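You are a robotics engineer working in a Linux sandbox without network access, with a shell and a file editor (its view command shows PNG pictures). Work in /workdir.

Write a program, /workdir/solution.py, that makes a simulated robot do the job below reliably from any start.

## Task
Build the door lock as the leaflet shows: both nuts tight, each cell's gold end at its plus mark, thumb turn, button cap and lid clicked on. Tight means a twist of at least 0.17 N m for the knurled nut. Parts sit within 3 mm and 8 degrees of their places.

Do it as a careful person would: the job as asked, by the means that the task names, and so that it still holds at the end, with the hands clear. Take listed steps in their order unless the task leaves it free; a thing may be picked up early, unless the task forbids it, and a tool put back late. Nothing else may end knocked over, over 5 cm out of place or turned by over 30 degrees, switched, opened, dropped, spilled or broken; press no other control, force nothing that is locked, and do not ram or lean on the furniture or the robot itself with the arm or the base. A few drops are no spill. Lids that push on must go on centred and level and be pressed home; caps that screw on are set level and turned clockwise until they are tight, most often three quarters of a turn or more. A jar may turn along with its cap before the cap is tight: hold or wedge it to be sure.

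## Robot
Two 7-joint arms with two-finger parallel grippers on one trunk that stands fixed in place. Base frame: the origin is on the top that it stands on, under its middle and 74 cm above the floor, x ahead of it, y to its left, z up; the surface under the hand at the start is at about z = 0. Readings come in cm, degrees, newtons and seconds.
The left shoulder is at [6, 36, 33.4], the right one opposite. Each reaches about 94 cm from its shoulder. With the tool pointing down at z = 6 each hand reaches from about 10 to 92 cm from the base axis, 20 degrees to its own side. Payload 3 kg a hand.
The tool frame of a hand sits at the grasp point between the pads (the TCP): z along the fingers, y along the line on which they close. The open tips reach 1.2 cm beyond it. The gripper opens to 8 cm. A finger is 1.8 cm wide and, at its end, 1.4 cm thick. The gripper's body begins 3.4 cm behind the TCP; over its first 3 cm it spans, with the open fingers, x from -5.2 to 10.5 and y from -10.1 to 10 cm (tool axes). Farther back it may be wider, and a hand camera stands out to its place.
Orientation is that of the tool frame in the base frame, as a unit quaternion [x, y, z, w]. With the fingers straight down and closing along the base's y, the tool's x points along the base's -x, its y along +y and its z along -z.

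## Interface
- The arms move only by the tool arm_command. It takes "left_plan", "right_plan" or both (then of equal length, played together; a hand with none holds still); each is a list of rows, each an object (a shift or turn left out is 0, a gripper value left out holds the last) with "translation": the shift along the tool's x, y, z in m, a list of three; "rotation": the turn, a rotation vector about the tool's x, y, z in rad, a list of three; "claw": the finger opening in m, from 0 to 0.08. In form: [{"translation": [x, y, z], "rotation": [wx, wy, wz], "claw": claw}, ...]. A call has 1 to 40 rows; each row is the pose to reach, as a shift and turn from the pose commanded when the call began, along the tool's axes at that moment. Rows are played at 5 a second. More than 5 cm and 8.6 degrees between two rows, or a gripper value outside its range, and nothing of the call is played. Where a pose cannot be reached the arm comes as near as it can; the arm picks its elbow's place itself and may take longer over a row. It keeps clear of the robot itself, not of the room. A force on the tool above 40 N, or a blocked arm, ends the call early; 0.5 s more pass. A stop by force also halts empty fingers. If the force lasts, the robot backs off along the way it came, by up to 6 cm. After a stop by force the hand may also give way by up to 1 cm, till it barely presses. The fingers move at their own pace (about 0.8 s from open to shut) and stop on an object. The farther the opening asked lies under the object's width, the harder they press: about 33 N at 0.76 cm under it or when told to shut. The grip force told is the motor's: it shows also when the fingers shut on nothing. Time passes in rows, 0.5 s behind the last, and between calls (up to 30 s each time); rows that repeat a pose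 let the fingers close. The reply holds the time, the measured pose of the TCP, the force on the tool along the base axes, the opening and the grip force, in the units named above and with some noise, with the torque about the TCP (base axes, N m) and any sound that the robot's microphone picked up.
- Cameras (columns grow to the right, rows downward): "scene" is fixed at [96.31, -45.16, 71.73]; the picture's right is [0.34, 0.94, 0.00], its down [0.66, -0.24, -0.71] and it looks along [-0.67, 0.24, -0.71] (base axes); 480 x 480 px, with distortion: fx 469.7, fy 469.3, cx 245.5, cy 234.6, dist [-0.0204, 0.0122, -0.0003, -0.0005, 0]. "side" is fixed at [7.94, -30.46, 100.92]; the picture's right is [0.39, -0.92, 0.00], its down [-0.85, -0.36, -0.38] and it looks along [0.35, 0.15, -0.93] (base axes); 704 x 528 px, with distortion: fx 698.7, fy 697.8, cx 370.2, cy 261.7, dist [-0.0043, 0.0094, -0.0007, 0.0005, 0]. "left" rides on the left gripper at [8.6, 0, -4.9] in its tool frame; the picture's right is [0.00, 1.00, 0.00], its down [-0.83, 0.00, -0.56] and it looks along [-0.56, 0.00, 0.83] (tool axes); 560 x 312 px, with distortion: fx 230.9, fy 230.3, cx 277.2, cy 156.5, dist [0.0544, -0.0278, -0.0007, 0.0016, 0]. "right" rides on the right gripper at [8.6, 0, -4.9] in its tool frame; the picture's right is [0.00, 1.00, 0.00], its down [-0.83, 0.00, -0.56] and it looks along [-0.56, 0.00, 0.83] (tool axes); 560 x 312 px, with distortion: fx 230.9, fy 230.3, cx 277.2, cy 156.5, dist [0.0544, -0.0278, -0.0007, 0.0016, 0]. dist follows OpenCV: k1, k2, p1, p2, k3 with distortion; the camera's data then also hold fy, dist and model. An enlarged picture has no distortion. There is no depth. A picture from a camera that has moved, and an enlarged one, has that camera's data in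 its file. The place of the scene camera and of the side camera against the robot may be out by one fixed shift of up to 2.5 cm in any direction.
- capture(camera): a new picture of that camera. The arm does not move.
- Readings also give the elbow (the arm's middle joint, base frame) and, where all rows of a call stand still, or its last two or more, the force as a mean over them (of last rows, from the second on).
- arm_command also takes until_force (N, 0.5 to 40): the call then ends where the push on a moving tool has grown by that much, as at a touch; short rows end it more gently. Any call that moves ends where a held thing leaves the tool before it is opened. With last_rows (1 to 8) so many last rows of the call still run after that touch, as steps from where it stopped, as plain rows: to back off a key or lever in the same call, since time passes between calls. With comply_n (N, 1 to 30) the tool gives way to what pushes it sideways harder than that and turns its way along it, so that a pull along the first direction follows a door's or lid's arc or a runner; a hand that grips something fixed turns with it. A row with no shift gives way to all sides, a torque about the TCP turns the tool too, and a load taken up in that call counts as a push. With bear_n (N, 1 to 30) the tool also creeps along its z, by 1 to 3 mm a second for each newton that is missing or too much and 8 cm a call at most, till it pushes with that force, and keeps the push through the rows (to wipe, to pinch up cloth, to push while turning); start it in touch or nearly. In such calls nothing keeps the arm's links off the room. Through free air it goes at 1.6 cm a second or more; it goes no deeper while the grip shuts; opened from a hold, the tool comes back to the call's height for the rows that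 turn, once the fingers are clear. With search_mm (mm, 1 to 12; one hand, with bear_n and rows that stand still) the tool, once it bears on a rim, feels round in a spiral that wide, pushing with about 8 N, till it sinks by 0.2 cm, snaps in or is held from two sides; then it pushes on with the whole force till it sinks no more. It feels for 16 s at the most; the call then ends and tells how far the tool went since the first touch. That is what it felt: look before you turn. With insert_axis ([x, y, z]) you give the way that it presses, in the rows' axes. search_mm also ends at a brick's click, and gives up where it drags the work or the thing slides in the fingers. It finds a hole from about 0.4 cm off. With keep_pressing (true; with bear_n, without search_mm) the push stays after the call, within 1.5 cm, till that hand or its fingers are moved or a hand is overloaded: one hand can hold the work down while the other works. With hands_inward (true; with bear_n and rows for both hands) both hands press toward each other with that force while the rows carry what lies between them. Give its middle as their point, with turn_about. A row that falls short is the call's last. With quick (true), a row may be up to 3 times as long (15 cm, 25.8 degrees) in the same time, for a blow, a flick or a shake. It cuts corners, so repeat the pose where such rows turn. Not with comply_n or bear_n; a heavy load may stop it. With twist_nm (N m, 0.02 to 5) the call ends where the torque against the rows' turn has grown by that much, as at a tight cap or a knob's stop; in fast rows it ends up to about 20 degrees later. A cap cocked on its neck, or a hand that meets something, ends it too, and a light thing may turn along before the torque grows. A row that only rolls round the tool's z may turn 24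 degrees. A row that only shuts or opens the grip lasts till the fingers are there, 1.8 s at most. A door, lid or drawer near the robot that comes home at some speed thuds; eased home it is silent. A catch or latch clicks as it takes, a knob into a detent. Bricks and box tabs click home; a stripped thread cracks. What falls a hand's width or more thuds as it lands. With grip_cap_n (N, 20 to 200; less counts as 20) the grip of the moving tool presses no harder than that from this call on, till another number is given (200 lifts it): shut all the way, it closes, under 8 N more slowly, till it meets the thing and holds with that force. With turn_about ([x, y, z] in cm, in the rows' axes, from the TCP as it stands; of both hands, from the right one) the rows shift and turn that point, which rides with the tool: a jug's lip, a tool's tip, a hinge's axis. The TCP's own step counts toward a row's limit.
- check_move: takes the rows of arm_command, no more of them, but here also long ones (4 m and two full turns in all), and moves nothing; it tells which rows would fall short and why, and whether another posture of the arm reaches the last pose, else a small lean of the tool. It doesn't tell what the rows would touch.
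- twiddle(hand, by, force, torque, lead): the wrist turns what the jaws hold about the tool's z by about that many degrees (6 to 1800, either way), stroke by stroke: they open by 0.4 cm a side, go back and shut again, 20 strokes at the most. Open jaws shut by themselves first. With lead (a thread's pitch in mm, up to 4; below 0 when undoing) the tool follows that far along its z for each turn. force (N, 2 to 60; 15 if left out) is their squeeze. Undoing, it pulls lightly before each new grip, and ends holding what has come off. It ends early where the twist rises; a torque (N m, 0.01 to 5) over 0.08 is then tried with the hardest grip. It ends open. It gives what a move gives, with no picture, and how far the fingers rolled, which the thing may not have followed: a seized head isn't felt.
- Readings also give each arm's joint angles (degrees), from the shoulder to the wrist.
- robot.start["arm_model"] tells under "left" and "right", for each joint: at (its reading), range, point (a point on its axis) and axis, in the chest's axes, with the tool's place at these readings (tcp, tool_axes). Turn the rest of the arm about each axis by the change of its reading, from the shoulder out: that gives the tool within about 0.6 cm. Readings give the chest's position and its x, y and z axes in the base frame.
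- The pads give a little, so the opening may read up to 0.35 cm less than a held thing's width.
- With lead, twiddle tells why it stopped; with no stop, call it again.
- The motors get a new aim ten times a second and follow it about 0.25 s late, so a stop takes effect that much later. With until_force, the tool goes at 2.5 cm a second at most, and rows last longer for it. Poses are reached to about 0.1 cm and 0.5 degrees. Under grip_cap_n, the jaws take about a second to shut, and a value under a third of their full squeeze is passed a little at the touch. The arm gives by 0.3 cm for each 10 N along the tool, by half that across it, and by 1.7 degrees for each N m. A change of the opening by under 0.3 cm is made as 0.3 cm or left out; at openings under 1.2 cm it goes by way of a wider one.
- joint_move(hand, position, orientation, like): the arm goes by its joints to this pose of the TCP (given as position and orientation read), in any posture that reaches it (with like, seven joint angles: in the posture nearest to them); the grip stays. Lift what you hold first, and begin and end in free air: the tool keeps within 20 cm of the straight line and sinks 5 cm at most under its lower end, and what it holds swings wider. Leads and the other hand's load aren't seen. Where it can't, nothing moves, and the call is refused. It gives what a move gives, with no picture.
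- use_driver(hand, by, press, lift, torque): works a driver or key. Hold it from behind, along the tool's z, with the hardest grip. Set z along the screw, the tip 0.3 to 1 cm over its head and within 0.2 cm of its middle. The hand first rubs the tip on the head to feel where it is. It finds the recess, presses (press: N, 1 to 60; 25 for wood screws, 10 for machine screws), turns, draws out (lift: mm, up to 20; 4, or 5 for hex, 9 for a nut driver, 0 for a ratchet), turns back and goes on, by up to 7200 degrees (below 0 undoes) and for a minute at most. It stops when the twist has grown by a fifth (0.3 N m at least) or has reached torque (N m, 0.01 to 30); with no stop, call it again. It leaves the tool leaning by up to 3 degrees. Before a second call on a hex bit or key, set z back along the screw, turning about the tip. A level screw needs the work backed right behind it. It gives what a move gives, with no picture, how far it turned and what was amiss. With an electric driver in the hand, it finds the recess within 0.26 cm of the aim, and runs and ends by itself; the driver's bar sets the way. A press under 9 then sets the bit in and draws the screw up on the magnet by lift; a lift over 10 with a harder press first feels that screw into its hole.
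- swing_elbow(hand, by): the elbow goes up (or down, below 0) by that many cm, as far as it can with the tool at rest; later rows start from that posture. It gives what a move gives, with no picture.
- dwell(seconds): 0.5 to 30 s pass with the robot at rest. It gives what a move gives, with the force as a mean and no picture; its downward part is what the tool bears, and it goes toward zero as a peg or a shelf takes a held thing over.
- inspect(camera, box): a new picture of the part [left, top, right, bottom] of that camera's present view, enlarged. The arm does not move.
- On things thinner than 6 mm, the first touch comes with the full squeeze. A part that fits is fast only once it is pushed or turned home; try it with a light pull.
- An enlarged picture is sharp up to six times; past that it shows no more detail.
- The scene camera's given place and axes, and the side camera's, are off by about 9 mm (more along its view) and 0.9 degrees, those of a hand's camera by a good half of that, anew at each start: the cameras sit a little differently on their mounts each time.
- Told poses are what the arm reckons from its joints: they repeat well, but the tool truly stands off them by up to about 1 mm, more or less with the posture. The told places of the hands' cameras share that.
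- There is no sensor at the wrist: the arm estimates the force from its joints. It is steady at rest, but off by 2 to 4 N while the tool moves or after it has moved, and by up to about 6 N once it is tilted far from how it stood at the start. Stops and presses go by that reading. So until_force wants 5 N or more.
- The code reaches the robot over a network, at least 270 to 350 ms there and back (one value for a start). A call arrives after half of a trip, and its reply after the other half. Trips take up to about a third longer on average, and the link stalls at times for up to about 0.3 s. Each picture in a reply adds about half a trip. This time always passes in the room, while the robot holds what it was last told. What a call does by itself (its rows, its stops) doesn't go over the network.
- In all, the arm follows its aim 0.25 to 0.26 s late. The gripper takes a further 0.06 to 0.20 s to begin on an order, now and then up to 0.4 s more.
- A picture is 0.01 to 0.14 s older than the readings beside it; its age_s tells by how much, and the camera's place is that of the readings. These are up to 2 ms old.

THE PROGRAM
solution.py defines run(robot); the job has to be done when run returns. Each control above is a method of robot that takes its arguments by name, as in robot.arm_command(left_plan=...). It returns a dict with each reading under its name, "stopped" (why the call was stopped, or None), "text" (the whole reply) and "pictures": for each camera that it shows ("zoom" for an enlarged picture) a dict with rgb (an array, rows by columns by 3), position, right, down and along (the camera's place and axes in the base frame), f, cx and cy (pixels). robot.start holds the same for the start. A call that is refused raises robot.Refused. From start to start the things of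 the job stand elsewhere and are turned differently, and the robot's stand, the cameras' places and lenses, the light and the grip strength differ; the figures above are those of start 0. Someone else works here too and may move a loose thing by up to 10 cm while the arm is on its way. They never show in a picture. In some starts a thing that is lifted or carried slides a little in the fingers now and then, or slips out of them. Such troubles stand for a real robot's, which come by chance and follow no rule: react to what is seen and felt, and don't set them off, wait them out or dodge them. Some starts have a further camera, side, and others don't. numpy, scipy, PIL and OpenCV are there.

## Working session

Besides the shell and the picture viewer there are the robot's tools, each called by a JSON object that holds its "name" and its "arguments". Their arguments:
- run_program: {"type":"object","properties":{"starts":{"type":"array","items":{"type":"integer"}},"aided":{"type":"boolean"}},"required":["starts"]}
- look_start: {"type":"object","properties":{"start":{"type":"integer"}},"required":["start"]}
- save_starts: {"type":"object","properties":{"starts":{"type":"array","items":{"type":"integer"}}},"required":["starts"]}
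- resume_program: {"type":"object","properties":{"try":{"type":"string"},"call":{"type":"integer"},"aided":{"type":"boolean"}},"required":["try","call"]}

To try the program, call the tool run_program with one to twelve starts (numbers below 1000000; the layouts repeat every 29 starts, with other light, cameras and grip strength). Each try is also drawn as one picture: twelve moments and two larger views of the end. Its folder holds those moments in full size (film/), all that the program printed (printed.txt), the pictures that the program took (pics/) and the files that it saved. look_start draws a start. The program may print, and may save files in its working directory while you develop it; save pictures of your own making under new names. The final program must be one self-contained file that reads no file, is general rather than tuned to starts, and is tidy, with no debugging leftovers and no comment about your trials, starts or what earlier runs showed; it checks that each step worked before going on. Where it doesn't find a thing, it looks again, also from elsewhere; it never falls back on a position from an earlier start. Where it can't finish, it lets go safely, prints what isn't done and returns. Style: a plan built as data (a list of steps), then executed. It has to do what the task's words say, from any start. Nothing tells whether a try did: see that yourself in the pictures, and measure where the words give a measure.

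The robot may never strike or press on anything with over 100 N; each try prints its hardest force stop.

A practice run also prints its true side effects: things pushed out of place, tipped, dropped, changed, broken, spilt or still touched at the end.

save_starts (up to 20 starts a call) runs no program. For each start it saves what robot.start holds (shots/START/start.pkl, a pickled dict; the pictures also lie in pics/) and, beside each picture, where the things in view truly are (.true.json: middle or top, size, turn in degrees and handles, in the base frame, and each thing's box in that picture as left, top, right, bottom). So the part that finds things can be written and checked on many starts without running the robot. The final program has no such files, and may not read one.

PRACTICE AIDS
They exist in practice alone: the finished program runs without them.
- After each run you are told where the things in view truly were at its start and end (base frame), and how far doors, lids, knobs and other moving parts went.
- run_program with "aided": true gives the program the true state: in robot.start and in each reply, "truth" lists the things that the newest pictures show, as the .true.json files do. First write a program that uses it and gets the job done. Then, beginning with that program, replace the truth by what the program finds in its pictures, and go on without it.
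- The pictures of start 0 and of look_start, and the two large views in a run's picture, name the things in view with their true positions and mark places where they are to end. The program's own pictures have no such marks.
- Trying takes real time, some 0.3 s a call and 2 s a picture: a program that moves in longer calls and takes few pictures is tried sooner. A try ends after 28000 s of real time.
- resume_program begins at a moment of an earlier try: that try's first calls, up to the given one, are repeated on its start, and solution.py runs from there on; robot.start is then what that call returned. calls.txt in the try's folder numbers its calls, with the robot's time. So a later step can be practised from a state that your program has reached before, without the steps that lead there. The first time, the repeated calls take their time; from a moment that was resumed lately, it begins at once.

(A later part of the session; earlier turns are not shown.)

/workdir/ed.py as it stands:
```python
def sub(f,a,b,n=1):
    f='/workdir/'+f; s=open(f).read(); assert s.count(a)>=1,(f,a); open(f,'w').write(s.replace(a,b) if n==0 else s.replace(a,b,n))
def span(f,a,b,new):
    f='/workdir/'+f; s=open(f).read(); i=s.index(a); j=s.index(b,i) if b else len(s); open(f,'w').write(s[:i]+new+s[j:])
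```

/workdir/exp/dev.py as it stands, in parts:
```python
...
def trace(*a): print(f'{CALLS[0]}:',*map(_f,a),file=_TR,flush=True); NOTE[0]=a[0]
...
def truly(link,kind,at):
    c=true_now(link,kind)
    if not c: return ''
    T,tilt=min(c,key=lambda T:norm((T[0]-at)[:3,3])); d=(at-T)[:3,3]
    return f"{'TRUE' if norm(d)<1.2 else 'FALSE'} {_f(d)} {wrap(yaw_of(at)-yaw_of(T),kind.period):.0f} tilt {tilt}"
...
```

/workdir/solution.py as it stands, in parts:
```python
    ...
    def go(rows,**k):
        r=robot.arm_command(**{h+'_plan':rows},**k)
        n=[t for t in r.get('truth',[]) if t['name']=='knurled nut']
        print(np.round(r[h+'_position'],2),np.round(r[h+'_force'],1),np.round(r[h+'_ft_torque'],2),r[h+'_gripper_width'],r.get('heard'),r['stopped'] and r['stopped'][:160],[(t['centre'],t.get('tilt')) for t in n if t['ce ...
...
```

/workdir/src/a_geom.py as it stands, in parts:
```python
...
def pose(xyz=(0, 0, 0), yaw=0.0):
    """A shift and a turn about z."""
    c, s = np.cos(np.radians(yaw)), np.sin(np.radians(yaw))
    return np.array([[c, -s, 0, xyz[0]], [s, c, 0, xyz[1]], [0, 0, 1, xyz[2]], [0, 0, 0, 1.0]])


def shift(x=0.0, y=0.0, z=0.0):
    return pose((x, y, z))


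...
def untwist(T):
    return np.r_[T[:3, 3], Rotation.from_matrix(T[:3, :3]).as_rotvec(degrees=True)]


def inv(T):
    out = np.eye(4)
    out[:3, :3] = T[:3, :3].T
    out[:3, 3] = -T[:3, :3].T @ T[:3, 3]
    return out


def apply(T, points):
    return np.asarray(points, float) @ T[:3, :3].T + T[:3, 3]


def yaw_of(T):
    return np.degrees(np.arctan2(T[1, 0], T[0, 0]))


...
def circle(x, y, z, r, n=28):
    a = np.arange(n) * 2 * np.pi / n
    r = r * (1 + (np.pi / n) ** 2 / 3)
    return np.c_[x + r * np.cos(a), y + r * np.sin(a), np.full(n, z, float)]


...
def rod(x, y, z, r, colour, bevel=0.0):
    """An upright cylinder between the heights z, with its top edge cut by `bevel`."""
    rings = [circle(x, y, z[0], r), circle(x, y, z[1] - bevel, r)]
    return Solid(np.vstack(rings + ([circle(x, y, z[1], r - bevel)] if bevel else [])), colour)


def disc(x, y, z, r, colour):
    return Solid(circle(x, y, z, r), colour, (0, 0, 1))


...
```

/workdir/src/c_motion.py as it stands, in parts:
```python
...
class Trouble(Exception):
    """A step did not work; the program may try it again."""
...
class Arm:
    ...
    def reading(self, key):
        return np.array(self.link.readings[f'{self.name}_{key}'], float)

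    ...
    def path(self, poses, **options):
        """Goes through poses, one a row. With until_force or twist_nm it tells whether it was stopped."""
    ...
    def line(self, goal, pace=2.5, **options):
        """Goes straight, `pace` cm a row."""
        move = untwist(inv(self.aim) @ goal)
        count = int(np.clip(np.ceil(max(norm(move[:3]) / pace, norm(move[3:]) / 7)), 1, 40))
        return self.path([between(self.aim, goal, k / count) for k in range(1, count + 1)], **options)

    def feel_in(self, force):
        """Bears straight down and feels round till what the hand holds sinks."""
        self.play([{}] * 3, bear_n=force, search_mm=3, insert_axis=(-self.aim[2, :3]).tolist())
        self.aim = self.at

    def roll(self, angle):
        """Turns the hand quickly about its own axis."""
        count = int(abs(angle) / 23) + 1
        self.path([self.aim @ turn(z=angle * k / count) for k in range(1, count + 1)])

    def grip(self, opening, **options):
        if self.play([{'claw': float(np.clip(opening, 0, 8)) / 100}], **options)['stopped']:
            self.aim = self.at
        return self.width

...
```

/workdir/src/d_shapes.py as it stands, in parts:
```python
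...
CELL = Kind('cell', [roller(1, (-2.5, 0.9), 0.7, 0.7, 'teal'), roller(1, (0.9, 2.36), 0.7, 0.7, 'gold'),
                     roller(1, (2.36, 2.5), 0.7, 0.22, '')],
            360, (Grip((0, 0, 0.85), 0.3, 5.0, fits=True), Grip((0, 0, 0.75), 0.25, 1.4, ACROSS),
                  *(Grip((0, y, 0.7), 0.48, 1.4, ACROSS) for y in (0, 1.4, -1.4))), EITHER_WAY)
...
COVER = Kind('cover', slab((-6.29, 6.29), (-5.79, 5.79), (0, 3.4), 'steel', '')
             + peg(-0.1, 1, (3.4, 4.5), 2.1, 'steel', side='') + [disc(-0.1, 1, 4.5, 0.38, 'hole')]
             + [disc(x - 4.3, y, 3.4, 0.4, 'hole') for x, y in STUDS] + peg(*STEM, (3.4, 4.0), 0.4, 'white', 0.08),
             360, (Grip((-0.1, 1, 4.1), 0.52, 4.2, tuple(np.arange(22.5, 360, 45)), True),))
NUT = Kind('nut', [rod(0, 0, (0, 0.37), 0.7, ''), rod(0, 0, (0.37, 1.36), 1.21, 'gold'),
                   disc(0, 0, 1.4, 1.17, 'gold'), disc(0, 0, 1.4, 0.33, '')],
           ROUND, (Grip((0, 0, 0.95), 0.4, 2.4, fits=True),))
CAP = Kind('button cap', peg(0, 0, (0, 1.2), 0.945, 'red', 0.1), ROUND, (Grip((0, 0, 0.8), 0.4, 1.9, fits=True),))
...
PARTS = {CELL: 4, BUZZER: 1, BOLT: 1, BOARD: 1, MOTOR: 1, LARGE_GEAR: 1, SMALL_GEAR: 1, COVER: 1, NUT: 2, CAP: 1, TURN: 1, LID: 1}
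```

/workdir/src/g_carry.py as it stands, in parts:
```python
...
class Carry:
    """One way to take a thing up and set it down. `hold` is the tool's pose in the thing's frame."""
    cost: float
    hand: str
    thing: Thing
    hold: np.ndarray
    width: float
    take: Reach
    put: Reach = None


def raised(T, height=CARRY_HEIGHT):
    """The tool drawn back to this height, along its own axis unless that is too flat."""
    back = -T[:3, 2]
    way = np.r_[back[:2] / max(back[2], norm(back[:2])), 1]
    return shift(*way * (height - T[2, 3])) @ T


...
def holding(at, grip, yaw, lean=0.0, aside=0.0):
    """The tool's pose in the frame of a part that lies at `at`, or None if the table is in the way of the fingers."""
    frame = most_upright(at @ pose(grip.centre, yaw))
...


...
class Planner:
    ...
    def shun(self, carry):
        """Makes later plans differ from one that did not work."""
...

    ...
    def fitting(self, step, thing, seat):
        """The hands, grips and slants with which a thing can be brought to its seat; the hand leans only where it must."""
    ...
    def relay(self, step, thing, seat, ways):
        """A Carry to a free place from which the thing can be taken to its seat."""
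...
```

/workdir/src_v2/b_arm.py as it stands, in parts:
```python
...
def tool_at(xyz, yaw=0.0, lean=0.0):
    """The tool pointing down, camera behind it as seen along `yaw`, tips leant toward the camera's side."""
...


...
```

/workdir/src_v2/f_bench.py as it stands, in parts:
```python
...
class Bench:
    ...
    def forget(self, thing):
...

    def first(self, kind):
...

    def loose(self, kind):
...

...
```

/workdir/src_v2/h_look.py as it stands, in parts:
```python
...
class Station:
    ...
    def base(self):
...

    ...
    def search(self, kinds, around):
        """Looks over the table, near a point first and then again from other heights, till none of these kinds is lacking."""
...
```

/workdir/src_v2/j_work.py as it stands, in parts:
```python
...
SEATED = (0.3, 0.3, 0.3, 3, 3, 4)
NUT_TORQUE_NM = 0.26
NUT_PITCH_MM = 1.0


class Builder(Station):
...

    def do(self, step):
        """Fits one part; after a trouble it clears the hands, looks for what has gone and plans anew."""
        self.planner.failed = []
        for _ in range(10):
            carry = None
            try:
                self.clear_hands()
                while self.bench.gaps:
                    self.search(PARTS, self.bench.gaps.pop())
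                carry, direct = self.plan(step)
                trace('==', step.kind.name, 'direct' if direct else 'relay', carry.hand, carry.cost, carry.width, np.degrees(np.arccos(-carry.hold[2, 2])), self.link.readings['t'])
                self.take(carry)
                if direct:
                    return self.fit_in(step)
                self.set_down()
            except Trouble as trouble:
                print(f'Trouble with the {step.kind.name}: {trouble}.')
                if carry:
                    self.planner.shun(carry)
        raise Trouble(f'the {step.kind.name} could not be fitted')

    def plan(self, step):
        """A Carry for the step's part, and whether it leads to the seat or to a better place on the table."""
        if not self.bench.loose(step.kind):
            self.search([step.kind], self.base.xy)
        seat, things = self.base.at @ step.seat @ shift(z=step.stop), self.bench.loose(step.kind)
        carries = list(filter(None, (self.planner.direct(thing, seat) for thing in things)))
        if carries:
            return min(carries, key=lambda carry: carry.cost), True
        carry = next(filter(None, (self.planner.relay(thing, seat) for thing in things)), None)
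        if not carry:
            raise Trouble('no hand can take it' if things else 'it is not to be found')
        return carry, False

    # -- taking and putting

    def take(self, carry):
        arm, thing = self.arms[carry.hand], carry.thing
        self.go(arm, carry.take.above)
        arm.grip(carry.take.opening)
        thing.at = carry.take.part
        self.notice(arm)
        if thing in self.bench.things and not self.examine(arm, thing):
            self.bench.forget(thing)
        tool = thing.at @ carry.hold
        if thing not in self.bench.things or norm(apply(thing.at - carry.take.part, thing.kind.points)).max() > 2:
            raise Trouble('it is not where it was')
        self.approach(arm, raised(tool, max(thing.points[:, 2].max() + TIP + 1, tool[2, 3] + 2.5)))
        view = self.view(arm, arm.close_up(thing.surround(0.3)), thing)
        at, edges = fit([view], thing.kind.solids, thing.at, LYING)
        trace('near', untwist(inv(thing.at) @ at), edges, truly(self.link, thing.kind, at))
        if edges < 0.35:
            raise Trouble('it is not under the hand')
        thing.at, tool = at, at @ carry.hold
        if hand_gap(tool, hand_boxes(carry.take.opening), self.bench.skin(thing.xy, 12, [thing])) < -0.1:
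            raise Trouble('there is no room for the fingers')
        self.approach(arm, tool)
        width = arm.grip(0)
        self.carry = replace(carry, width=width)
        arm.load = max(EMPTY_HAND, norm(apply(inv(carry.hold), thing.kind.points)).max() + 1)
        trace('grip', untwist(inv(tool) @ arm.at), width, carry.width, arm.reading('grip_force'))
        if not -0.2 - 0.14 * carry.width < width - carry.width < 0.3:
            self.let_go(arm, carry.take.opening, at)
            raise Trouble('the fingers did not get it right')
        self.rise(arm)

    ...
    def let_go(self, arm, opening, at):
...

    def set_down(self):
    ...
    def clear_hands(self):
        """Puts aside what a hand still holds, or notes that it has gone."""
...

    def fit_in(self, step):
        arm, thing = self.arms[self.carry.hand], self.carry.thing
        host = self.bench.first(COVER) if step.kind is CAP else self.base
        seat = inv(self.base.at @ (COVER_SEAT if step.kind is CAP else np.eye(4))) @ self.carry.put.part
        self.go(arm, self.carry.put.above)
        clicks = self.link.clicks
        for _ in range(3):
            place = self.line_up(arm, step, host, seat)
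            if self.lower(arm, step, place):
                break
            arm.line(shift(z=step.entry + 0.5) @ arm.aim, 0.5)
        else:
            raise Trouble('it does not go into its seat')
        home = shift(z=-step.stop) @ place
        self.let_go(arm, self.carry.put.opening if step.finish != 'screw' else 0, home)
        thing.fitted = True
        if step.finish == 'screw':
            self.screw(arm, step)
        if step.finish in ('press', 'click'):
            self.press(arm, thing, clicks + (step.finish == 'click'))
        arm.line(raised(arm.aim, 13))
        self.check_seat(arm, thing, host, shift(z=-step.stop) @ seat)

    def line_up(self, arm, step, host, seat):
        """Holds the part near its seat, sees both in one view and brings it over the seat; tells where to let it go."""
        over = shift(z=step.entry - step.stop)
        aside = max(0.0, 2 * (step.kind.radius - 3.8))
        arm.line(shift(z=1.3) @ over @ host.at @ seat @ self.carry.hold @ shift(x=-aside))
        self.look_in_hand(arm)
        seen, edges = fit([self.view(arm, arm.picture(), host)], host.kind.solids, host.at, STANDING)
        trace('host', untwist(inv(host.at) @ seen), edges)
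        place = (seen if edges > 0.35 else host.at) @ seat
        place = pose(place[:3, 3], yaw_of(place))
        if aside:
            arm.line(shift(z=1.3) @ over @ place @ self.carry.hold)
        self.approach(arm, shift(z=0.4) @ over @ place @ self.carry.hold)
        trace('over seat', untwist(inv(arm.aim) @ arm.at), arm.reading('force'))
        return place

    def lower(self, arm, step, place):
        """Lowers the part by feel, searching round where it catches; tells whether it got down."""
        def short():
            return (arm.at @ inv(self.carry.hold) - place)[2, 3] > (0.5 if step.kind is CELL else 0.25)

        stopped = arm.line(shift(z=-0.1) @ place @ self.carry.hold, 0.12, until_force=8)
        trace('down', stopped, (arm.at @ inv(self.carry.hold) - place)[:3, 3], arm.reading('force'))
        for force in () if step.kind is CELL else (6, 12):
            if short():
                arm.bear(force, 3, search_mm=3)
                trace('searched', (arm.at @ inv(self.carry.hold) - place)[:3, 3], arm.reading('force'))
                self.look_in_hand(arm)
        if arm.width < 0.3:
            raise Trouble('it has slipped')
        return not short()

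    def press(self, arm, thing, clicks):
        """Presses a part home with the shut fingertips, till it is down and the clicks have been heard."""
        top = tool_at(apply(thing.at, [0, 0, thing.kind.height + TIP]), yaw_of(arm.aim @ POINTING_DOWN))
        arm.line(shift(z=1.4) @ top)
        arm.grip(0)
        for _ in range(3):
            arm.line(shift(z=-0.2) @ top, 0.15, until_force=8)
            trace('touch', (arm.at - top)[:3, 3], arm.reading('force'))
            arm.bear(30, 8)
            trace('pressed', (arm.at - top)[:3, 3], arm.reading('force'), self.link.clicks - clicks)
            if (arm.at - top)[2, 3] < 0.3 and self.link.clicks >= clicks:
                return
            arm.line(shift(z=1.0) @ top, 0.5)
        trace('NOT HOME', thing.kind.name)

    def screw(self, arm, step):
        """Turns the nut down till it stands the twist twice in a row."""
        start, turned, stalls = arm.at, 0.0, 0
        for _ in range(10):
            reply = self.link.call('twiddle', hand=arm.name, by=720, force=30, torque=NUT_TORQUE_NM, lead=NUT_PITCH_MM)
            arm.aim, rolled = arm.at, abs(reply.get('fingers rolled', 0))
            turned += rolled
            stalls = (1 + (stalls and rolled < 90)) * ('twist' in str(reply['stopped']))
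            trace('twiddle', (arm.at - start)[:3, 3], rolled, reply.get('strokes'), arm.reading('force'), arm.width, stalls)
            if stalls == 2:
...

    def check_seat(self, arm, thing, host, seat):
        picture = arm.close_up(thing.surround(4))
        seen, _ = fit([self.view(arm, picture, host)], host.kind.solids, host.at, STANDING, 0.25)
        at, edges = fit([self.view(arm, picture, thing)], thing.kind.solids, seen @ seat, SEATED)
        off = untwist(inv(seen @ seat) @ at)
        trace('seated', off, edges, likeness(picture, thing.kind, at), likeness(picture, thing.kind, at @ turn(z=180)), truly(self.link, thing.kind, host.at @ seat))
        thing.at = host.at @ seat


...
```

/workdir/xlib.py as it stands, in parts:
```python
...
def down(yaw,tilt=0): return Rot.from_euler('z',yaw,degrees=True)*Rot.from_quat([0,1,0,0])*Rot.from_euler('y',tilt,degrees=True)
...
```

```bash
cd /workdir && cat > /tmp/e.py <<'E'
from ed import *
sub('src/d_shapes.py',"""rod(0, 0, (0.37, 1.36), 1.21, 'gold'),
                   disc(0, 0, 1.4, 1.17, 'gold'), disc(0, 0, 1.4, 0.33, '')],""","""rod(0, 0, (0.35, 1.34), 1.235, 'gold'),
                   disc(0, 0, 1.4, 1.197, 'gold'), disc(0, 0, 1.4, 0.335, '')],""")
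span('src/c_motion.py','    def feel_in','    def roll','')
f='src/j_work.py'
sub(f,"NUT_TORQUE_NM = 0.26\nNUT_PITCH_MM = 1.0\n","""NEARBY = np.vstack([np.zeros(3), circle(0, 0, 0, 0.13, 6), circle(0, 0, 0, 0.26, 10)])
NUT_TORQUE_NM = 0.3
NUT_LEAD = 0.1 / 360
""")
span(f,'    def do(self','    # -- taking and putting','''    def do(self, step):
        """Fits one part; after a trouble it clears the hands, looks for what has gone and plans anew."""
        self.planner.failed, seated = [], None
        for _ in range(12):
            carry = None
            try:
                self.clear_hands()
                while self.bench.gaps:
                    self.search(PARTS, self.bench.gaps.pop())
                if seated:
                    self.go(self.arms[seated.hand], seated.put.above)
                else:
                    carry, direct = self.plan(step)
                    trace('==', step.kind.name, 'direct' if direct else 'relay', carry.hand, carry.cost, carry.width, np.degrees(np.arccos(-carry.hold[2, 2])), self.link.readings['t'])
                    self.take(carry)
                    if not direct:
                        self.set_down()
                        continue
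                    seated = self.fit_in(step)
                return self.finish(step, seated)
            except Trouble as trouble:
                print(f'Trouble with the {step.kind.name}: {trouble}.')
                if carry:
                    self.planner.shun(carry)
        raise Trouble(f'the {step.kind.name} could not be fitted')

    def plan(self, step):
        """A Carry for the step's part, and whether it leads to the seat or to a better place on the table."""
        if not self.bench.loose(step.kind):
            self.search([step.kind], self.base.xy)
        seat, things = self.base.at @ step.seat @ shift(z=step.stop), self.bench.loose(step.kind)
        if not things:
            raise Trouble('it is not to be found')
        ways = self.planner.fitting(step, things[0], seat)
        carries = list(filter(None, (self.planner.direct(step, thing, thing.at, seat, ways) for thing in things)))
        if carries:
            return min(carries, key=lambda carry: carry.cost), True
        carry = next(filter(None, (self.planner.relay(step, thing, seat, ways) for thing in things)), None)
        if not carry:
            raise Trouble('no hand can take it')
        return carry, False

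''')
sub(f,"""        if edges < 0.35:
            raise Trouble('it is not under the hand')""","""        if edges < 0.35:
            self.bench.forget(thing)
            raise Trouble('it is not under the hand')""")
sub(f,"self.let_go(arm, carry.take.opening, at)\n            raise","self.let_go(arm, carry.take.opening, at)\n            raise")
span(f,'    def fit_in(self','    def line_up','''    def host(self, step):
        """What the step's part is set on, and that thing's pose in the base's frame."""
        return (self.bench.first(COVER), COVER_SEAT) if step.kind is CAP else (self.base, np.eye(4))

    def fit_in(self, step):
        """Brings the held part into its seat, lets it go and gives the Carry that did so."""
        carry, arm = self.carry, self.arms[self.carry.hand]
        host, home = self.host(step)
        self.go(arm, carry.put.above)
        carry.clicks = self.link.clicks
        for _ in range(2):
            place = self.line_up(arm, step, host, inv(self.base.at @ home) @ carry.put.part)
            if self.lower(arm, step, place):
                break
            arm.line(shift(z=step.entry + 0.5) @ arm.aim, 0.5)
        else:
            raise Trouble('it does not go into its seat')
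        if step.sink:
            place[:2, 3] = (arm.at @ inv(carry.hold))[:2, 3]
            self.stroke(arm, place, carry.put.roll)
        self.let_go(arm, carry.put.opening, shift(z=-step.stop) @ place)
        carry.thing.fitted = True
        return carry

''')
span(f,'    def lower(self','    def check_seat','''    def lower(self, arm, step, place):
        """Lowers the part by feel; where it catches, tries the places round about. Tells whether it got down."""
        goal, level, untried = place @ self.carry.hold, np.inf, []
        while True:
            stopped = arm.line(shift(z=goal[2, 3] - 0.1 - arm.aim[2, 3]) @ arm.aim, 0.12, until_force=8)
            off = (arm.at - goal)[:3, 3]
            trace('down', stopped, off, arm.reading('force'), truly(self.link, step.kind, place))
            if arm.width < 0.3:
                raise Trouble('it has slipped')
            if off[2] < (0.5 if step.kind is CELL else 0.2 if step.sink else 0.3):
                return True
            if off[2] < level - 0.15:
                level, untried = off[2], [shift(*off + near + [0, 0, 0.25]) @ goal for near in NEARBY]
            if not untried:
                return False
            arm.path([shift(*off + [0, 0, 0.25]) @ goal] + [untried.pop(0)] * 2)

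    def finish(self, step, carry):
        """Makes a seated part fast, draws the hand back and looks at the result."""
        arm = self.arms[carry.hand]
        if step.finish == 'screw':
            self.screw(arm, step, carry)
        elif step.finish:
            self.press(arm, carry.thing, carry.clicks + (step.finish == 'click'))
        arm.line(raised(arm.aim, 13))
        host, home = self.host(step)
        self.check_seat(arm, carry.thing, host, inv(self.base.at @ home) @ shift(z=-step.stop) @ carry.put.part)

    def press(self, arm, thing, clicks):
        """Presses a part home with the shut fingertips, till it is down and the clicks have been heard."""
        top = tool_at(apply(thing.at, [0, 0, thing.kind.height + TIP]), yaw_of(arm.aim @ POINTING_DOWN))
        arm.line(shift(z=1.3) @ top)
        arm.grip(0)
        for across, force in ((0, 27), (0.4, 30), (-0.4, 30), (0, 35)):
            arm.line(top @ shift(across, 0, 1.5), 0.1, until_force=force)
            trace('pressed', (arm.at - top)[:3, 3], arm.reading('force'), self.link.clicks - clicks, truly(self.link, thing.kind, thing.at))
            if (arm.at - top)[2, 3] < 0.28 and self.link.clicks >= clicks:
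                return
            arm.line(shift(z=1.0) @ top, 0.5)
        trace('NOT HOME', thing.kind.name)

    def stroke(self, arm, nut, roll):
        """Turns the gripped nut clockwise about its axis; tells by how much, and whether it stalled."""
        start = arm.aim
        stalled = arm.path([nut @ pose((0, 0, -angle * NUT_LEAD), -angle) @ inv(nut) @ start
                            for angle in np.linspace(0, roll, 2 + int(roll / 8))[1:]], twist_nm=NUT_TORQUE_NM)
        turned = untwist(inv(start) @ arm.at)[5]
        trace('stroke', turned, stalled, (arm.at - nut)[:3, 3], arm.reading('force'), arm.reading('ft_torque'), arm.width, truly(self.link, NUT, nut))
        return turned, stalled

    def screw(self, arm, step, carry):
        """Turns the nut down stroke by stroke, till it stands the twist with a fresh grip as well."""
        nut, total, stalls = carry.thing.at, carry.put.roll, 0
        while stalls < 2 and total < 3200:
            height = max(step.sink - total * NUT_LEAD, 0)
            start = shift(z=height) @ nut @ holding(nut, NUT.grips[0], 0)
            arm.roll(untwist(inv(arm.aim) @ start)[5])
            arm.line(start)
            arm.grip(0)
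            turned, stalled = self.stroke(arm, nut, carry.put.roll)
            total, stalls = total + turned, stalled * (1 + stalls * (turned < 30))
            arm.grip(carry.put.opening)
        trace('screwed', total, stalls, self.link.readings['t'])

''')
sub('src/g_carry.py',"    put: Reach = None\n","    put: Reach = None\n    clicks: int = 0\n")
E
python /tmp/e.py && python build.py exp/dev.py exp/full.py && python -c "import solution"
```

```text
['/workdir/src/a_geom.py', '/workdir/src/b_arm.py', '/workdir/src/c_motion.py', '/workdir/src/d_shapes.py', '/workdir/src/e_vision.py', '/workdir/src/f_bench.py', '/workdir/src/g_carry.py', '/workdir/src/h_look.py', '/workdir/src/i_steps.py', '/workdir/src/j_work.py', 'exp/dev.py', 'exp/full.py']
```

{"name": "run_program", "arguments": {"starts": [0,1,4,6], "aided": true}}

```text
start 0: the program ran to its end; ended at 1856 s after 1052 calls; force stops 0; side effects: none; picture: runs/020_start0/film.png
truly, at the start (base frame, cm): dead bolt middle [28.7, -31.3, 0.7], turned -139.0 degrees; round buzzer middle [45.9, -28.9, 0.7], turned -72.0 degrees; worm motor middle [10.7, 4.1, 0.9], turned -37.0 degrees; large gear middle [14.5, -2.9, 0.8], turned -180.0 degrees; small gear middle [14.2, 10.2, 0.8], turned 46.0 degrees; circuit board middle [12.3, -10.2, 0.8], turned -30.0 degrees; lock cover middle [49.5, -51.3, 2.3], turned -156.0 degrees; teal cell middle [32.4, 13.5, 0.7], turned -160.0 degrees; teal cell middle [38.0, 8.2, 0.7], turned -147.0 degrees; teal cell middle [45.6, 0.3, 0.7], turned 60.0 degrees; teal cell middle [36.4, -1.3, 1.2], turned -53.0 degrees; knurled nut middle [51.1, -37.2, 0.7], turned 109.0 degrees; knurled nut middle [65.9, -31.8, 0.7], turned 31.0 degrees;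 thumb turn middle [49.8, -24.8, 1.1], turned 134.0 degrees; red button cap middle [52.4, -29.4, 0.6], turned 50.0 degrees; battery lid middle [43.4, -10.4, 1.6], turned -41.0 degrees
truly, at the end (base frame, cm): dead bolt middle [35.7, -24.2, 2.3], turned -45.0 degrees; round buzzer middle [39.2, -18.3, 2.3], turned -73.0 degrees; worm motor middle [35.1, -15.7, 2.5], turned -45.0 degrees; large gear middle [35.0, -18.7, 3.0], turned -103.0 degrees; small gear middle [37.6, -20.3, 3.0], turned -16.0 degrees; circuit board middle [29.9, -19.7, 3.0], turned -45.0 degrees; lock cover middle [34.4, -19.4, 3.9], turned -45.0 degrees; teal cell middle [28.7, -14.0, 2.3], turned 135.0 degrees; teal cell middle [27.4, -12.7, 2.3], turned -45.0 degrees; teal cell middle [26.2, -11.4, 2.3], turned 136.0 degrees; teal cell middle [25.0, -10.2, 2.3], turned -45.0 degrees; knurled nut middle [40.7, -20.2, 5.7], turned 126.0 degrees; knurled nut middle [31.1, -15.6, 5.7], turned -114.0 degrees; thumb turn middle [111.3, -30.7, 1.1], turned 113.0 degrees; red button cap middle [29.3, -19.4, 5.6], turned -2.0 degrees; battery lid middle [43.4, -10.4, 1.6], turned -41.0 degrees
Trouble with the bolt: the left arm was stopped on its way.
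Trouble with the nut: the right arm was stopped on its way.
Trouble with the thumb turn: no hand can take it.
Trouble with the thumb turn: no hand can take it.
Trouble with the thumb turn: no hand can take it.
Trouble with the thumb turn: no hand can take it.
Trouble with the thumb turn: no hand can take it.
Trouble with the thumb turn: no hand can take it.
Trouble with the thumb turn: no hand can take it.
Trouble with the thumb turn: no hand can take it.
Trouble with the thumb turn: no hand can take it.
Trouble with the thumb turn: no hand can take it.
Trouble with the thumb turn: no hand can take it.
Trouble with the thumb turn: no hand can take it.
Stopped: the thumb turn could not be fitted.
Not done: thumb turn, lid

start 1: the program ran to its end; ended at 2048 s after 1166 calls; force stops 1, the hardest at 40 N; side effects: none; picture: runs/020_start1/film.png
truly, at the start (base frame, cm): dead bolt middle [31.1, -42.2, 0.7], turned -89.0 degrees; round buzzer middle [39.6, -33.0, 0.7], turned 2.0 degrees; worm motor middle [27.3, 12.5, 0.9], turned 42.0 degrees; large gear middle [20.4, 3.7, 0.8], turned 124.0 degrees; small gear middle [39.6, -9.5, 0.8], turned 177.0 degrees; circuit board middle [38.7, 2.7, 0.8], turned 80.0 degrees; lock cover middle [54.1, -60.4, 2.3], turned 11.0 degrees; teal cell middle [28.4, -3.9, 0.7], turned 77.0 degrees; teal cell middle [37.2, -4.5, 0.7], turned -136.0 degrees; teal cell middle [51.6, -13.3, 0.7], turned 99.0 degrees; teal cell middle [44.5, -17.8, 1.2], turned -90.0 degrees; knurled nut middle [33.0, -50.2, 0.7], turned 138.0 degrees; knurled nut middle [26.9, -62.4, 0.7], turned 78.0 degrees; thumb turn middle [40.0, -55.2, 1.1], turned -4.0 degrees; red button cap middle [43.9, -36.3, 0.6], turned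 168.0 degrees; battery lid middle [47.0, -28.1, 1.6], turned -129.0 degrees
truly, at the end (base frame, cm): dead bolt middle [28.1, -32.4, 2.3], turned -90.0 degrees; round buzzer middle [34.8, -30.6, 2.3], turned 139.0 degrees; worm motor middle [33.7, -26.0, 2.5], turned -89.0 degrees; large gear middle [31.5, -28.0, 3.0], turned -23.0 degrees; small gear middle [32.2, -30.9, 3.0], turned 144.0 degrees; circuit board middle [27.4, -25.2, 3.0], turned -90.0 degrees; lock cover middle [30.6, -28.1, 3.9], turned -90.0 degrees; teal cell middle [30.6, -16.6, 2.3], turned 90.0 degrees; teal cell middle [30.6, -18.4, 2.3], turned -90.0 degrees; teal cell middle [30.5, -20.2, 2.3], turned -90.0 degrees; teal cell middle [30.6, -14.8, 2.3], turned -90.0 degrees; knurled nut middle [31.0, -23.1, 5.7], turned 125.0 degrees; knurled nut middle [43.1, 2.2, 1.0], turned 165.0 degrees; thumb turn middle [40.0, -55.2, 1.1], turned -4.0 degrees; red button cap middle [43.9, -36.3, 0.6], turned 168.0 degrees; battery lid middle [47.0, -28.1, 1.6], turned -129.0 degrees
Trouble with the cell: it is not under the hand.
Trouble with the bolt: the left arm was stopped on its way.
Trouble with the nut: the right arm was stopped on its way.
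Trouble with the nut: it is not to be found.
Trouble with the nut: it is not where it was.
Trouble with the nut: it is not where it was.
Trouble with the nut: it is not where it was.
Trouble with the nut: it is not where it was.
Trouble with the nut: it is not to be found.
Trouble with the nut: it is not to be found.
Trouble with the nut: it is not to be found.
Trouble with the nut: it is not to be found.
Trouble with the nut: it is not to be found.
Stopped: the nut could not be fitted.
Not done: nut, button cap, thumb turn, lid

start 4: the program ran to its end; ended at 1663 s after 942 calls; force stops 0; side effects: none; picture: runs/020_start4/film.png
truly, at the start (base frame, cm): dead bolt middle [19.5, -25.3, 0.7], turned 77.0 degrees; round buzzer middle [32.1, -28.9, 0.7], turned 165.0 degrees; worm motor middle [12.2, 4.1, 0.9], turned -170.0 degrees; large gear middle [21.3, 6.4, 0.8], turned -167.0 degrees; small gear middle [19.5, -0.7, 0.8], turned 171.0 degrees; circuit board middle [14.2, -5.3, 0.8], turned -35.0 degrees; lock cover middle [57.8, -45.5, 2.3], turned -67.0 degrees; teal cell middle [15.1, 13.9, 0.7], turned 26.0 degrees; teal cell middle [30.8, -1.8, 0.7], turned 101.0 degrees; teal cell middle [33.1, 11.5, 0.7], turned -91.0 degrees; teal cell middle [42.0, 3.6, 0.7], turned 23.0 degrees; knurled nut middle [41.7, -30.1, 0.7], turned -23.0 degrees; knurled nut middle [43.8, -25.4, 0.7], turned -99.0 degrees; thumb turn middle [56.2, -25.6, 1.1], turned 17.0 degrees; red button cap middle [55.1, -11.4, 0.6], turned -105.0 degrees; battery lid middle [45.2, -8.4, 1.6], turned 73.0 degrees
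truly, at the end (base frame, cm): dead bolt middle [35.7, -24.2, 2.3], turned -45.0 degrees; round buzzer middle [39.2, -18.2, 2.3], turned -62.0 degrees; worm motor middle [35.1, -15.7, 2.6], turned -45.0 degrees; large gear middle [35.0, -18.7, 3.0], turned 80.0 degrees; small gear middle [37.6, -20.2, 3.0], turned 18.0 degrees; circuit board middle [30.0, -19.7, 3.0], turned -45.0 degrees; lock cover middle [34.4, -19.5, 3.8], turned -45.0 degrees; teal cell middle [26.4, -11.3, 2.3], turned 135.0 degrees; teal cell middle [27.6, -12.6, 2.3], turned -45.0 degrees; teal cell middle [28.9, -13.9, 2.3], turned 135.0 degrees; teal cell middle [24.9, -10.2, 2.3], turned -45.0 degrees; knurled nut middle [31.2, -15.6, 5.7], turned -161.0 degrees; knurled nut middle [40.7, -20.2, 5.7], turned 65.0 degrees; thumb turn middle [35.0, -18.7, 7.3], turned 135.0 degrees; red button cap middle [29.3, -19.5, 5.6], turned -180.0 degrees; battery lid middle [26.9, -12.0, 3.2], turned 135.0 degrees
The lock is built.

start 6: the program ran to its end; ended at 1470 s after 799 calls; force stops 1, the hardest at 40 N; side effects: none; picture: runs/020_start6/film.png
truly, at the start (base frame, cm): dead bolt middle [33.0, -37.6, 0.7], turned 109.0 degrees; round buzzer middle [27.4, -24.6, 0.7], turned 161.0 degrees; worm motor middle [5.8, -17.6, 0.9], turned -109.0 degrees; large gear middle [16.1, -5.9, 0.8], turned 121.0 degrees; small gear middle [20.7, 14.3, 0.8], turned -140.0 degrees; circuit board middle [10.0, -9.9, 0.8], turned -119.0 degrees; lock cover middle [58.2, -32.4, 2.3], turned -133.0 degrees; teal cell middle [22.6, 7.5, 1.2], turned -33.0 degrees; teal cell middle [37.9, 7.3, 0.7], turned 79.0 degrees; teal cell middle [52.8, -7.5, 0.7], turned -138.0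 degrees; teal cell middle [36.2, -5.9, 0.7], turned 13.0 degrees; knurled nut middle [42.8, -27.1, 0.7], turned -75.0 degrees; knurled nut middle [39.3, -32.4, 0.7], turned 115.0 degrees; thumb turn middle [51.2, -18.4, 1.1], turned -3.0 degrees; red button cap middle [61.0, -16.5, 0.6], turned 24.0 degrees; battery lid middle [41.6, -1.0, 1.6], turned 129.0 degrees
truly, at the end (base frame, cm): dead bolt middle [35.7, -24.2, 2.3], turned -45.0 degrees; round buzzer middle [39.1, -18.3, 2.3], turned 10.0 degrees; worm motor middle [35.0, -15.7, 2.5], turned -45.0 degrees; large gear middle [35.0, -18.8, 3.0], turned -137.0 degrees; small gear middle [37.6, -20.2, 3.0], turned -127.0 degrees; circuit board middle [29.9, -19.7, 3.0], turned -45.0 degrees; lock cover middle [34.3, -19.5, 3.9], turned -45.0 degrees; teal cell middle [28.8, -14.0, 2.3], turned 135.0 degrees; teal cell middle [27.5, -12.7, 2.3], turned -45.0 degrees; teal cell middle [26.2, -11.5, 2.3], turned 135.0 degrees; teal cell middle [24.9, -10.2, 2.3], turned 135.0 degrees; knurled nut middle [31.2, -15.6, 5.7], turned 145.0 degrees; knurled nut middle [40.7, -20.2, 5.7], turned -79.0 degrees; thumb turn middle [35.0, -18.7, 7.3], turned 135.0 degrees; red button cap middle [29.3, -19.6, 5.6], turned -55.0 degrees; battery lid middle [26.9, -12.0, 3.2], turned 135.0 degrees
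Trouble with the bolt: the left hand did not get where it was sent.
Trouble with the cover: it is not where it was.
The lock is built.
```

```bash
cd /workdir && grep -h "calibrated" runs/020_start{1,6}/trace.txt | cut -c1-200; echo; grep -n "DROPPED\|>>\|!!\|NOT\|screwed\|REFUSED" runs/020_start*/trace.txt | grep -v "twist\|no hand can" | cut -c1-210 | head -70
```

```text
10: calibrated right [-0.28 -0.44 1.17 -0.11 0.40 -0.25] [30.50 -23.88 -0.00] -90.15 -0.08 0.79 0.90 [0.75 -0.47 0.63 -0.75]
32: calibrated left [0.13 -0.05 0.36 -0.44 -0.25 0.05] [30.50 -23.82 -0.00] -89.96 -0.08 0.72 0.90 [0.75 -0.75 0.75 -0.75]
12: calibrated left [-0.57 -0.25 -0.13 0.33 0.11 -0.30] [31.27 -16.40 0.00] -44.82 -0.10 0.58 0.87 [0.75 -0.75 0.75 -0.75]
32: calibrated right [0.09 0.11 -0.52 -0.28 0.44 -0.15] [31.27 -16.42 0.00] -44.89 -0.12 0.70 0.90 [0.75 -0.75 0.75 -0.75]

runs/020_start0/trace.txt:205:276:    >> joint_move thud, thud stopped (left hand): the held thing left the tool; the commanded pose is now the measured one
runs/020_start0/trace.txt:206:276:    !! trouble: the left arm was stopped on its way
runs/020_start0/trace.txt:207:276: DROPPED bolt [47.75 -22.10 17.59] [([49.0, -21.4, 0.0], 0)]
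runs/020_start0/trace.txt:234:313:    !! trouble: joint_move was refused: it found no way there; nothing moved
runs/020_start0/trace.txt:235:312: REFUSED joint_move joint_move was refused: it found no way there; nothing moved [-5.18 -12.30 58.80] [106.43 -87.00 0.70 162.00 24.83 46.04 47.87]
runs/020_start0/trace.txt:365:476:    !! trouble: joint_move was refused: it found no way there; nothing moved
runs/020_start0/trace.txt:366:475: REFUSED joint_move joint_move was refused: it found no way there; nothing moved [15.14 -11.29 58.96] [76.93 -87.00 -11.04 162.00 13.65 43.96 -99.04]
runs/020_start0/trace.txt:455:676:    >> joint_move thud stopped (right hand): the held thing left the tool; the commanded pose is now the measured one
runs/020_start0/trace.txt:456:676:    !! trouble: the right arm was stopped on its way
runs/020_start0/trace.txt:457:676: DROPPED nut [49.94 -12.58 26.27] [([51.1, -37.2, 0.0], 0), ([50.6, -8.1, 1.2], 84)]
runs/020_start0/trace.txt:506:877: screwed 3243.64 0 1506.50
runs/020_start0/trace.txt:535:980:    >> arm_command None stopped in row 12 (right hand): the torque grew by the amount asked; the commanded pose is now the measured one
runs/020_start0/trace.txt:538:990:    >> arm_command None stopped in row 2 (right hand): the torque grew by the amount asked; the commanded pose is now the measured one
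runs/020_start0/trace.txt:540:995:    >> arm_command None stopped in row 2 (right hand): the torque grew by the amount asked; the commanded pose is now the measured one
runs/020_start0/trace.txt:542:996: screwed 2342.17 2 1748.50
runs/020_start0/trace.txt:562:1045:    >> arm_command snap stopped in row 23 (left hand): the force on the tool changed by as much as was asked; the commanded pose now lies on the row's line, as far along as th
runs/020_start0/trace.txt:577:1047:    !! trouble: the thumb turn could not be fitted
runs/020_start1/trace.txt:82:98:    >> arm_command None stopped in row 19 (left hand): the force on the tool passed its limit at 40 N (the readings are from after the stop); the commanded pose is now the measur
runs/020_start1/trace.txt:108:156:    !! trouble: it is not under the hand
runs/020_start1/trace.txt:140:230:    >> joint_move thud stopped (left hand): the held thing left the tool; the commanded pose is now the measured one
runs/020_start1/trace.txt:141:230:    !! trouble: the left arm was stopped on its way
runs/020_start1/trace.txt:142:230: DROPPED bolt [57.62 4.28 20.77] [([58.1, 2.2, 0.0], 0)]
runs/020_start1/trace.txt:248:550:    >> arm_command None stopped in row 10 (left hand): the torque grew by the amount asked; the commanded pose is now the measured one
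runs/020_start1/trace.txt:250:555:    >> arm_command None stopped in row 2 (left hand): the torque grew by the amount asked; the commanded pose is now the measured one
runs/020_start1/trace.txt:252:556: screwed 2147.55 2 1015.30
runs/020_start1/trace.txt:258:579:    >> joint_move thud stopped (right hand): the held thing left the tool; the commanded pose is now the measured one
runs/020_start1/trace.txt:259:579:    !! trouble: the right arm was stopped on its way
runs/020_start1/trace.txt:260:579: DROPPED nut [34.16 -66.18 20.81] [([31.0, -23.1, 5.0], 0), ([20.1, -76.3, 0.3], 40)]
runs/020_start1/trace.txt:359:696:    !! trouble: it is not to be found
runs/020_start1/trace.txt:411:759:    !! trouble: it is not where it was
runs/020_start1/trace.txt:432:780:    !! trouble: it is not where it was
runs/020_start1/trace.txt:453:801:    !! trouble: it is not where it was
runs/020_start1/trace.txt:486:848:    !! trouble: it is not where it was
runs/020_start1/trace.txt:556:954:    !! trouble: it is not to be found
runs/020_start1/trace.txt:593:1008:    !! trouble: it is not to be found
runs/020_start1/trace.txt:630:1061:    !! trouble: it is not to be found
runs/020_start1/trace.txt:665:1112:    !! trouble: it is not to be found
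runs/020_start1/trace.txt:700:1163:    !! trouble: it is not to be found
runs/020_start1/trace.txt:701:1163:    !! trouble: the nut could not be fitted
runs/020_start4/trace.txt:448:750:    >> arm_command None stopped in row 12 (left hand): the torque grew by the amount asked; the commanded pose is now the measured one
runs/020_start4/trace.txt:450:755:    >> arm_command None stopped in row 9 (left hand): the torque grew by the amount asked; the commanded pose is now the measured one
runs/020_start4/trace.txt:452:760:    >> arm_command None stopped in row 2 (left hand): the torque grew by the amount asked; the commanded pose is now the measured one
runs/020_start4/trace.txt:454:761: screwed 2216.98 2 1300.10
runs/020_start4/trace.txt:478:851:    >> arm_command None stopped in row 12 (left hand): the torque grew by the amount asked; the commanded pose is now the measured one
runs/020_start4/trace.txt:480:856:    >> arm_command None stopped in row 8 (left hand): the torque grew by the amount asked; the commanded pose is now the measured one
runs/020_start4/trace.txt:482:861:    >> arm_command None stopped in row 2 (left hand): the torque grew by the amount asked; the commanded pose is now the measured one
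runs/020_start4/trace.txt:484:862: screwed 2238.40 2 1515.80
runs/020_start4/trace.txt:494:884:    >> arm_command snap stopped in row 24 (left hand): the force on the tool changed by as much as was asked; the commanded pose now lies on the row's line, as far along as the
runs/020_start4/trace.txt:505:906:    >> arm_command snap stopped in row 24 (left hand): the force on the tool changed by as much as was asked; the commanded pose now lies on the row's line, as far along as the
runs/020_start4/trace.txt:520:937:    >> arm_command snap stopped in row 22 (left hand): the force on the tool changed by as much as was asked; the commanded pose now lies on the row's line, as far along as the
runs/020_start6/trace.txt:165:225:    >> arm_command None stopped in row 19 (right hand): the force on the tool passed its limit at 40 N (the readings are from after the stop); the commanded pose is now the mea
runs/020_start6/trace.txt:187:277:    >> arm_command thud stopped in row 6 (left hand): the held thing left the tool; the commanded pose is now the measured one
runs/020_start6/trace.txt:188:277:    !! trouble: the left hand did not get where it was sent
runs/020_start6/trace.txt:189:277: DROPPED bolt [32.54 -36.12 15.99] [([31.1, -37.6, 0.0], 3)]
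runs/020_start6/trace.txt:259:452:    !! trouble: it is not where it was
runs/020_start6/trace.txt:280:509:    >> arm_command None stopped in row 5 (left hand): the torque grew by the amount asked; the commanded pose is now the measured one
runs/020_start6/trace.txt:302:614:    >> arm_command None stopped in row 9 (left hand): the torque grew by the amount asked; the commanded pose is now the measured one
runs/020_start6/trace.txt:304:619:    >> arm_command None stopped in row 4 (left hand): the torque grew by the amount asked; the commanded pose is now the measured one
runs/020_start6/trace.txt:306:620: screwed 2175.97 2 1113.20
runs/020_start6/trace.txt:318:650:    >> arm_command None stopped in row 8 (left hand): the torque grew by the amount asked; the commanded pose is now the measured one
runs/020_start6/trace.txt:320:655:    >> arm_command None stopped in row 5 (left hand): the torque grew by the amount asked; the commanded pose is now the measured one
runs/020_start6/trace.txt:333:715:    >> arm_command None stopped in row 19 (left hand): the torque grew by the amount asked; the commanded pose is now the measured one
runs/020_start6/trace.txt:335:720:    >> arm_command None stopped in row 3 (left hand): the torque grew by the amount asked; the commanded pose is now the measured one
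runs/020_start6/trace.txt:337:721: screwed 2204.47 2 1328.70
runs/020_start6/trace.txt:347:743:    >> arm_command snap stopped in row 23 (left hand): the force on the tool changed by as much as was asked; the commanded pose now lies on the row's line, as far along as the
runs/020_start6/trace.txt:358:765:    >> arm_command snap stopped in row 25 (left hand): the force on the tool changed by as much as was asked; the commanded pose now lies on the row's line, as far along as the
runs/020_start6/trace.txt:372:794:    >> arm_command snap stopped in row 22 (left hand): the force on the tool changed by as much as was asked; the commanded pose now lies on the row's line, as far along as the
```

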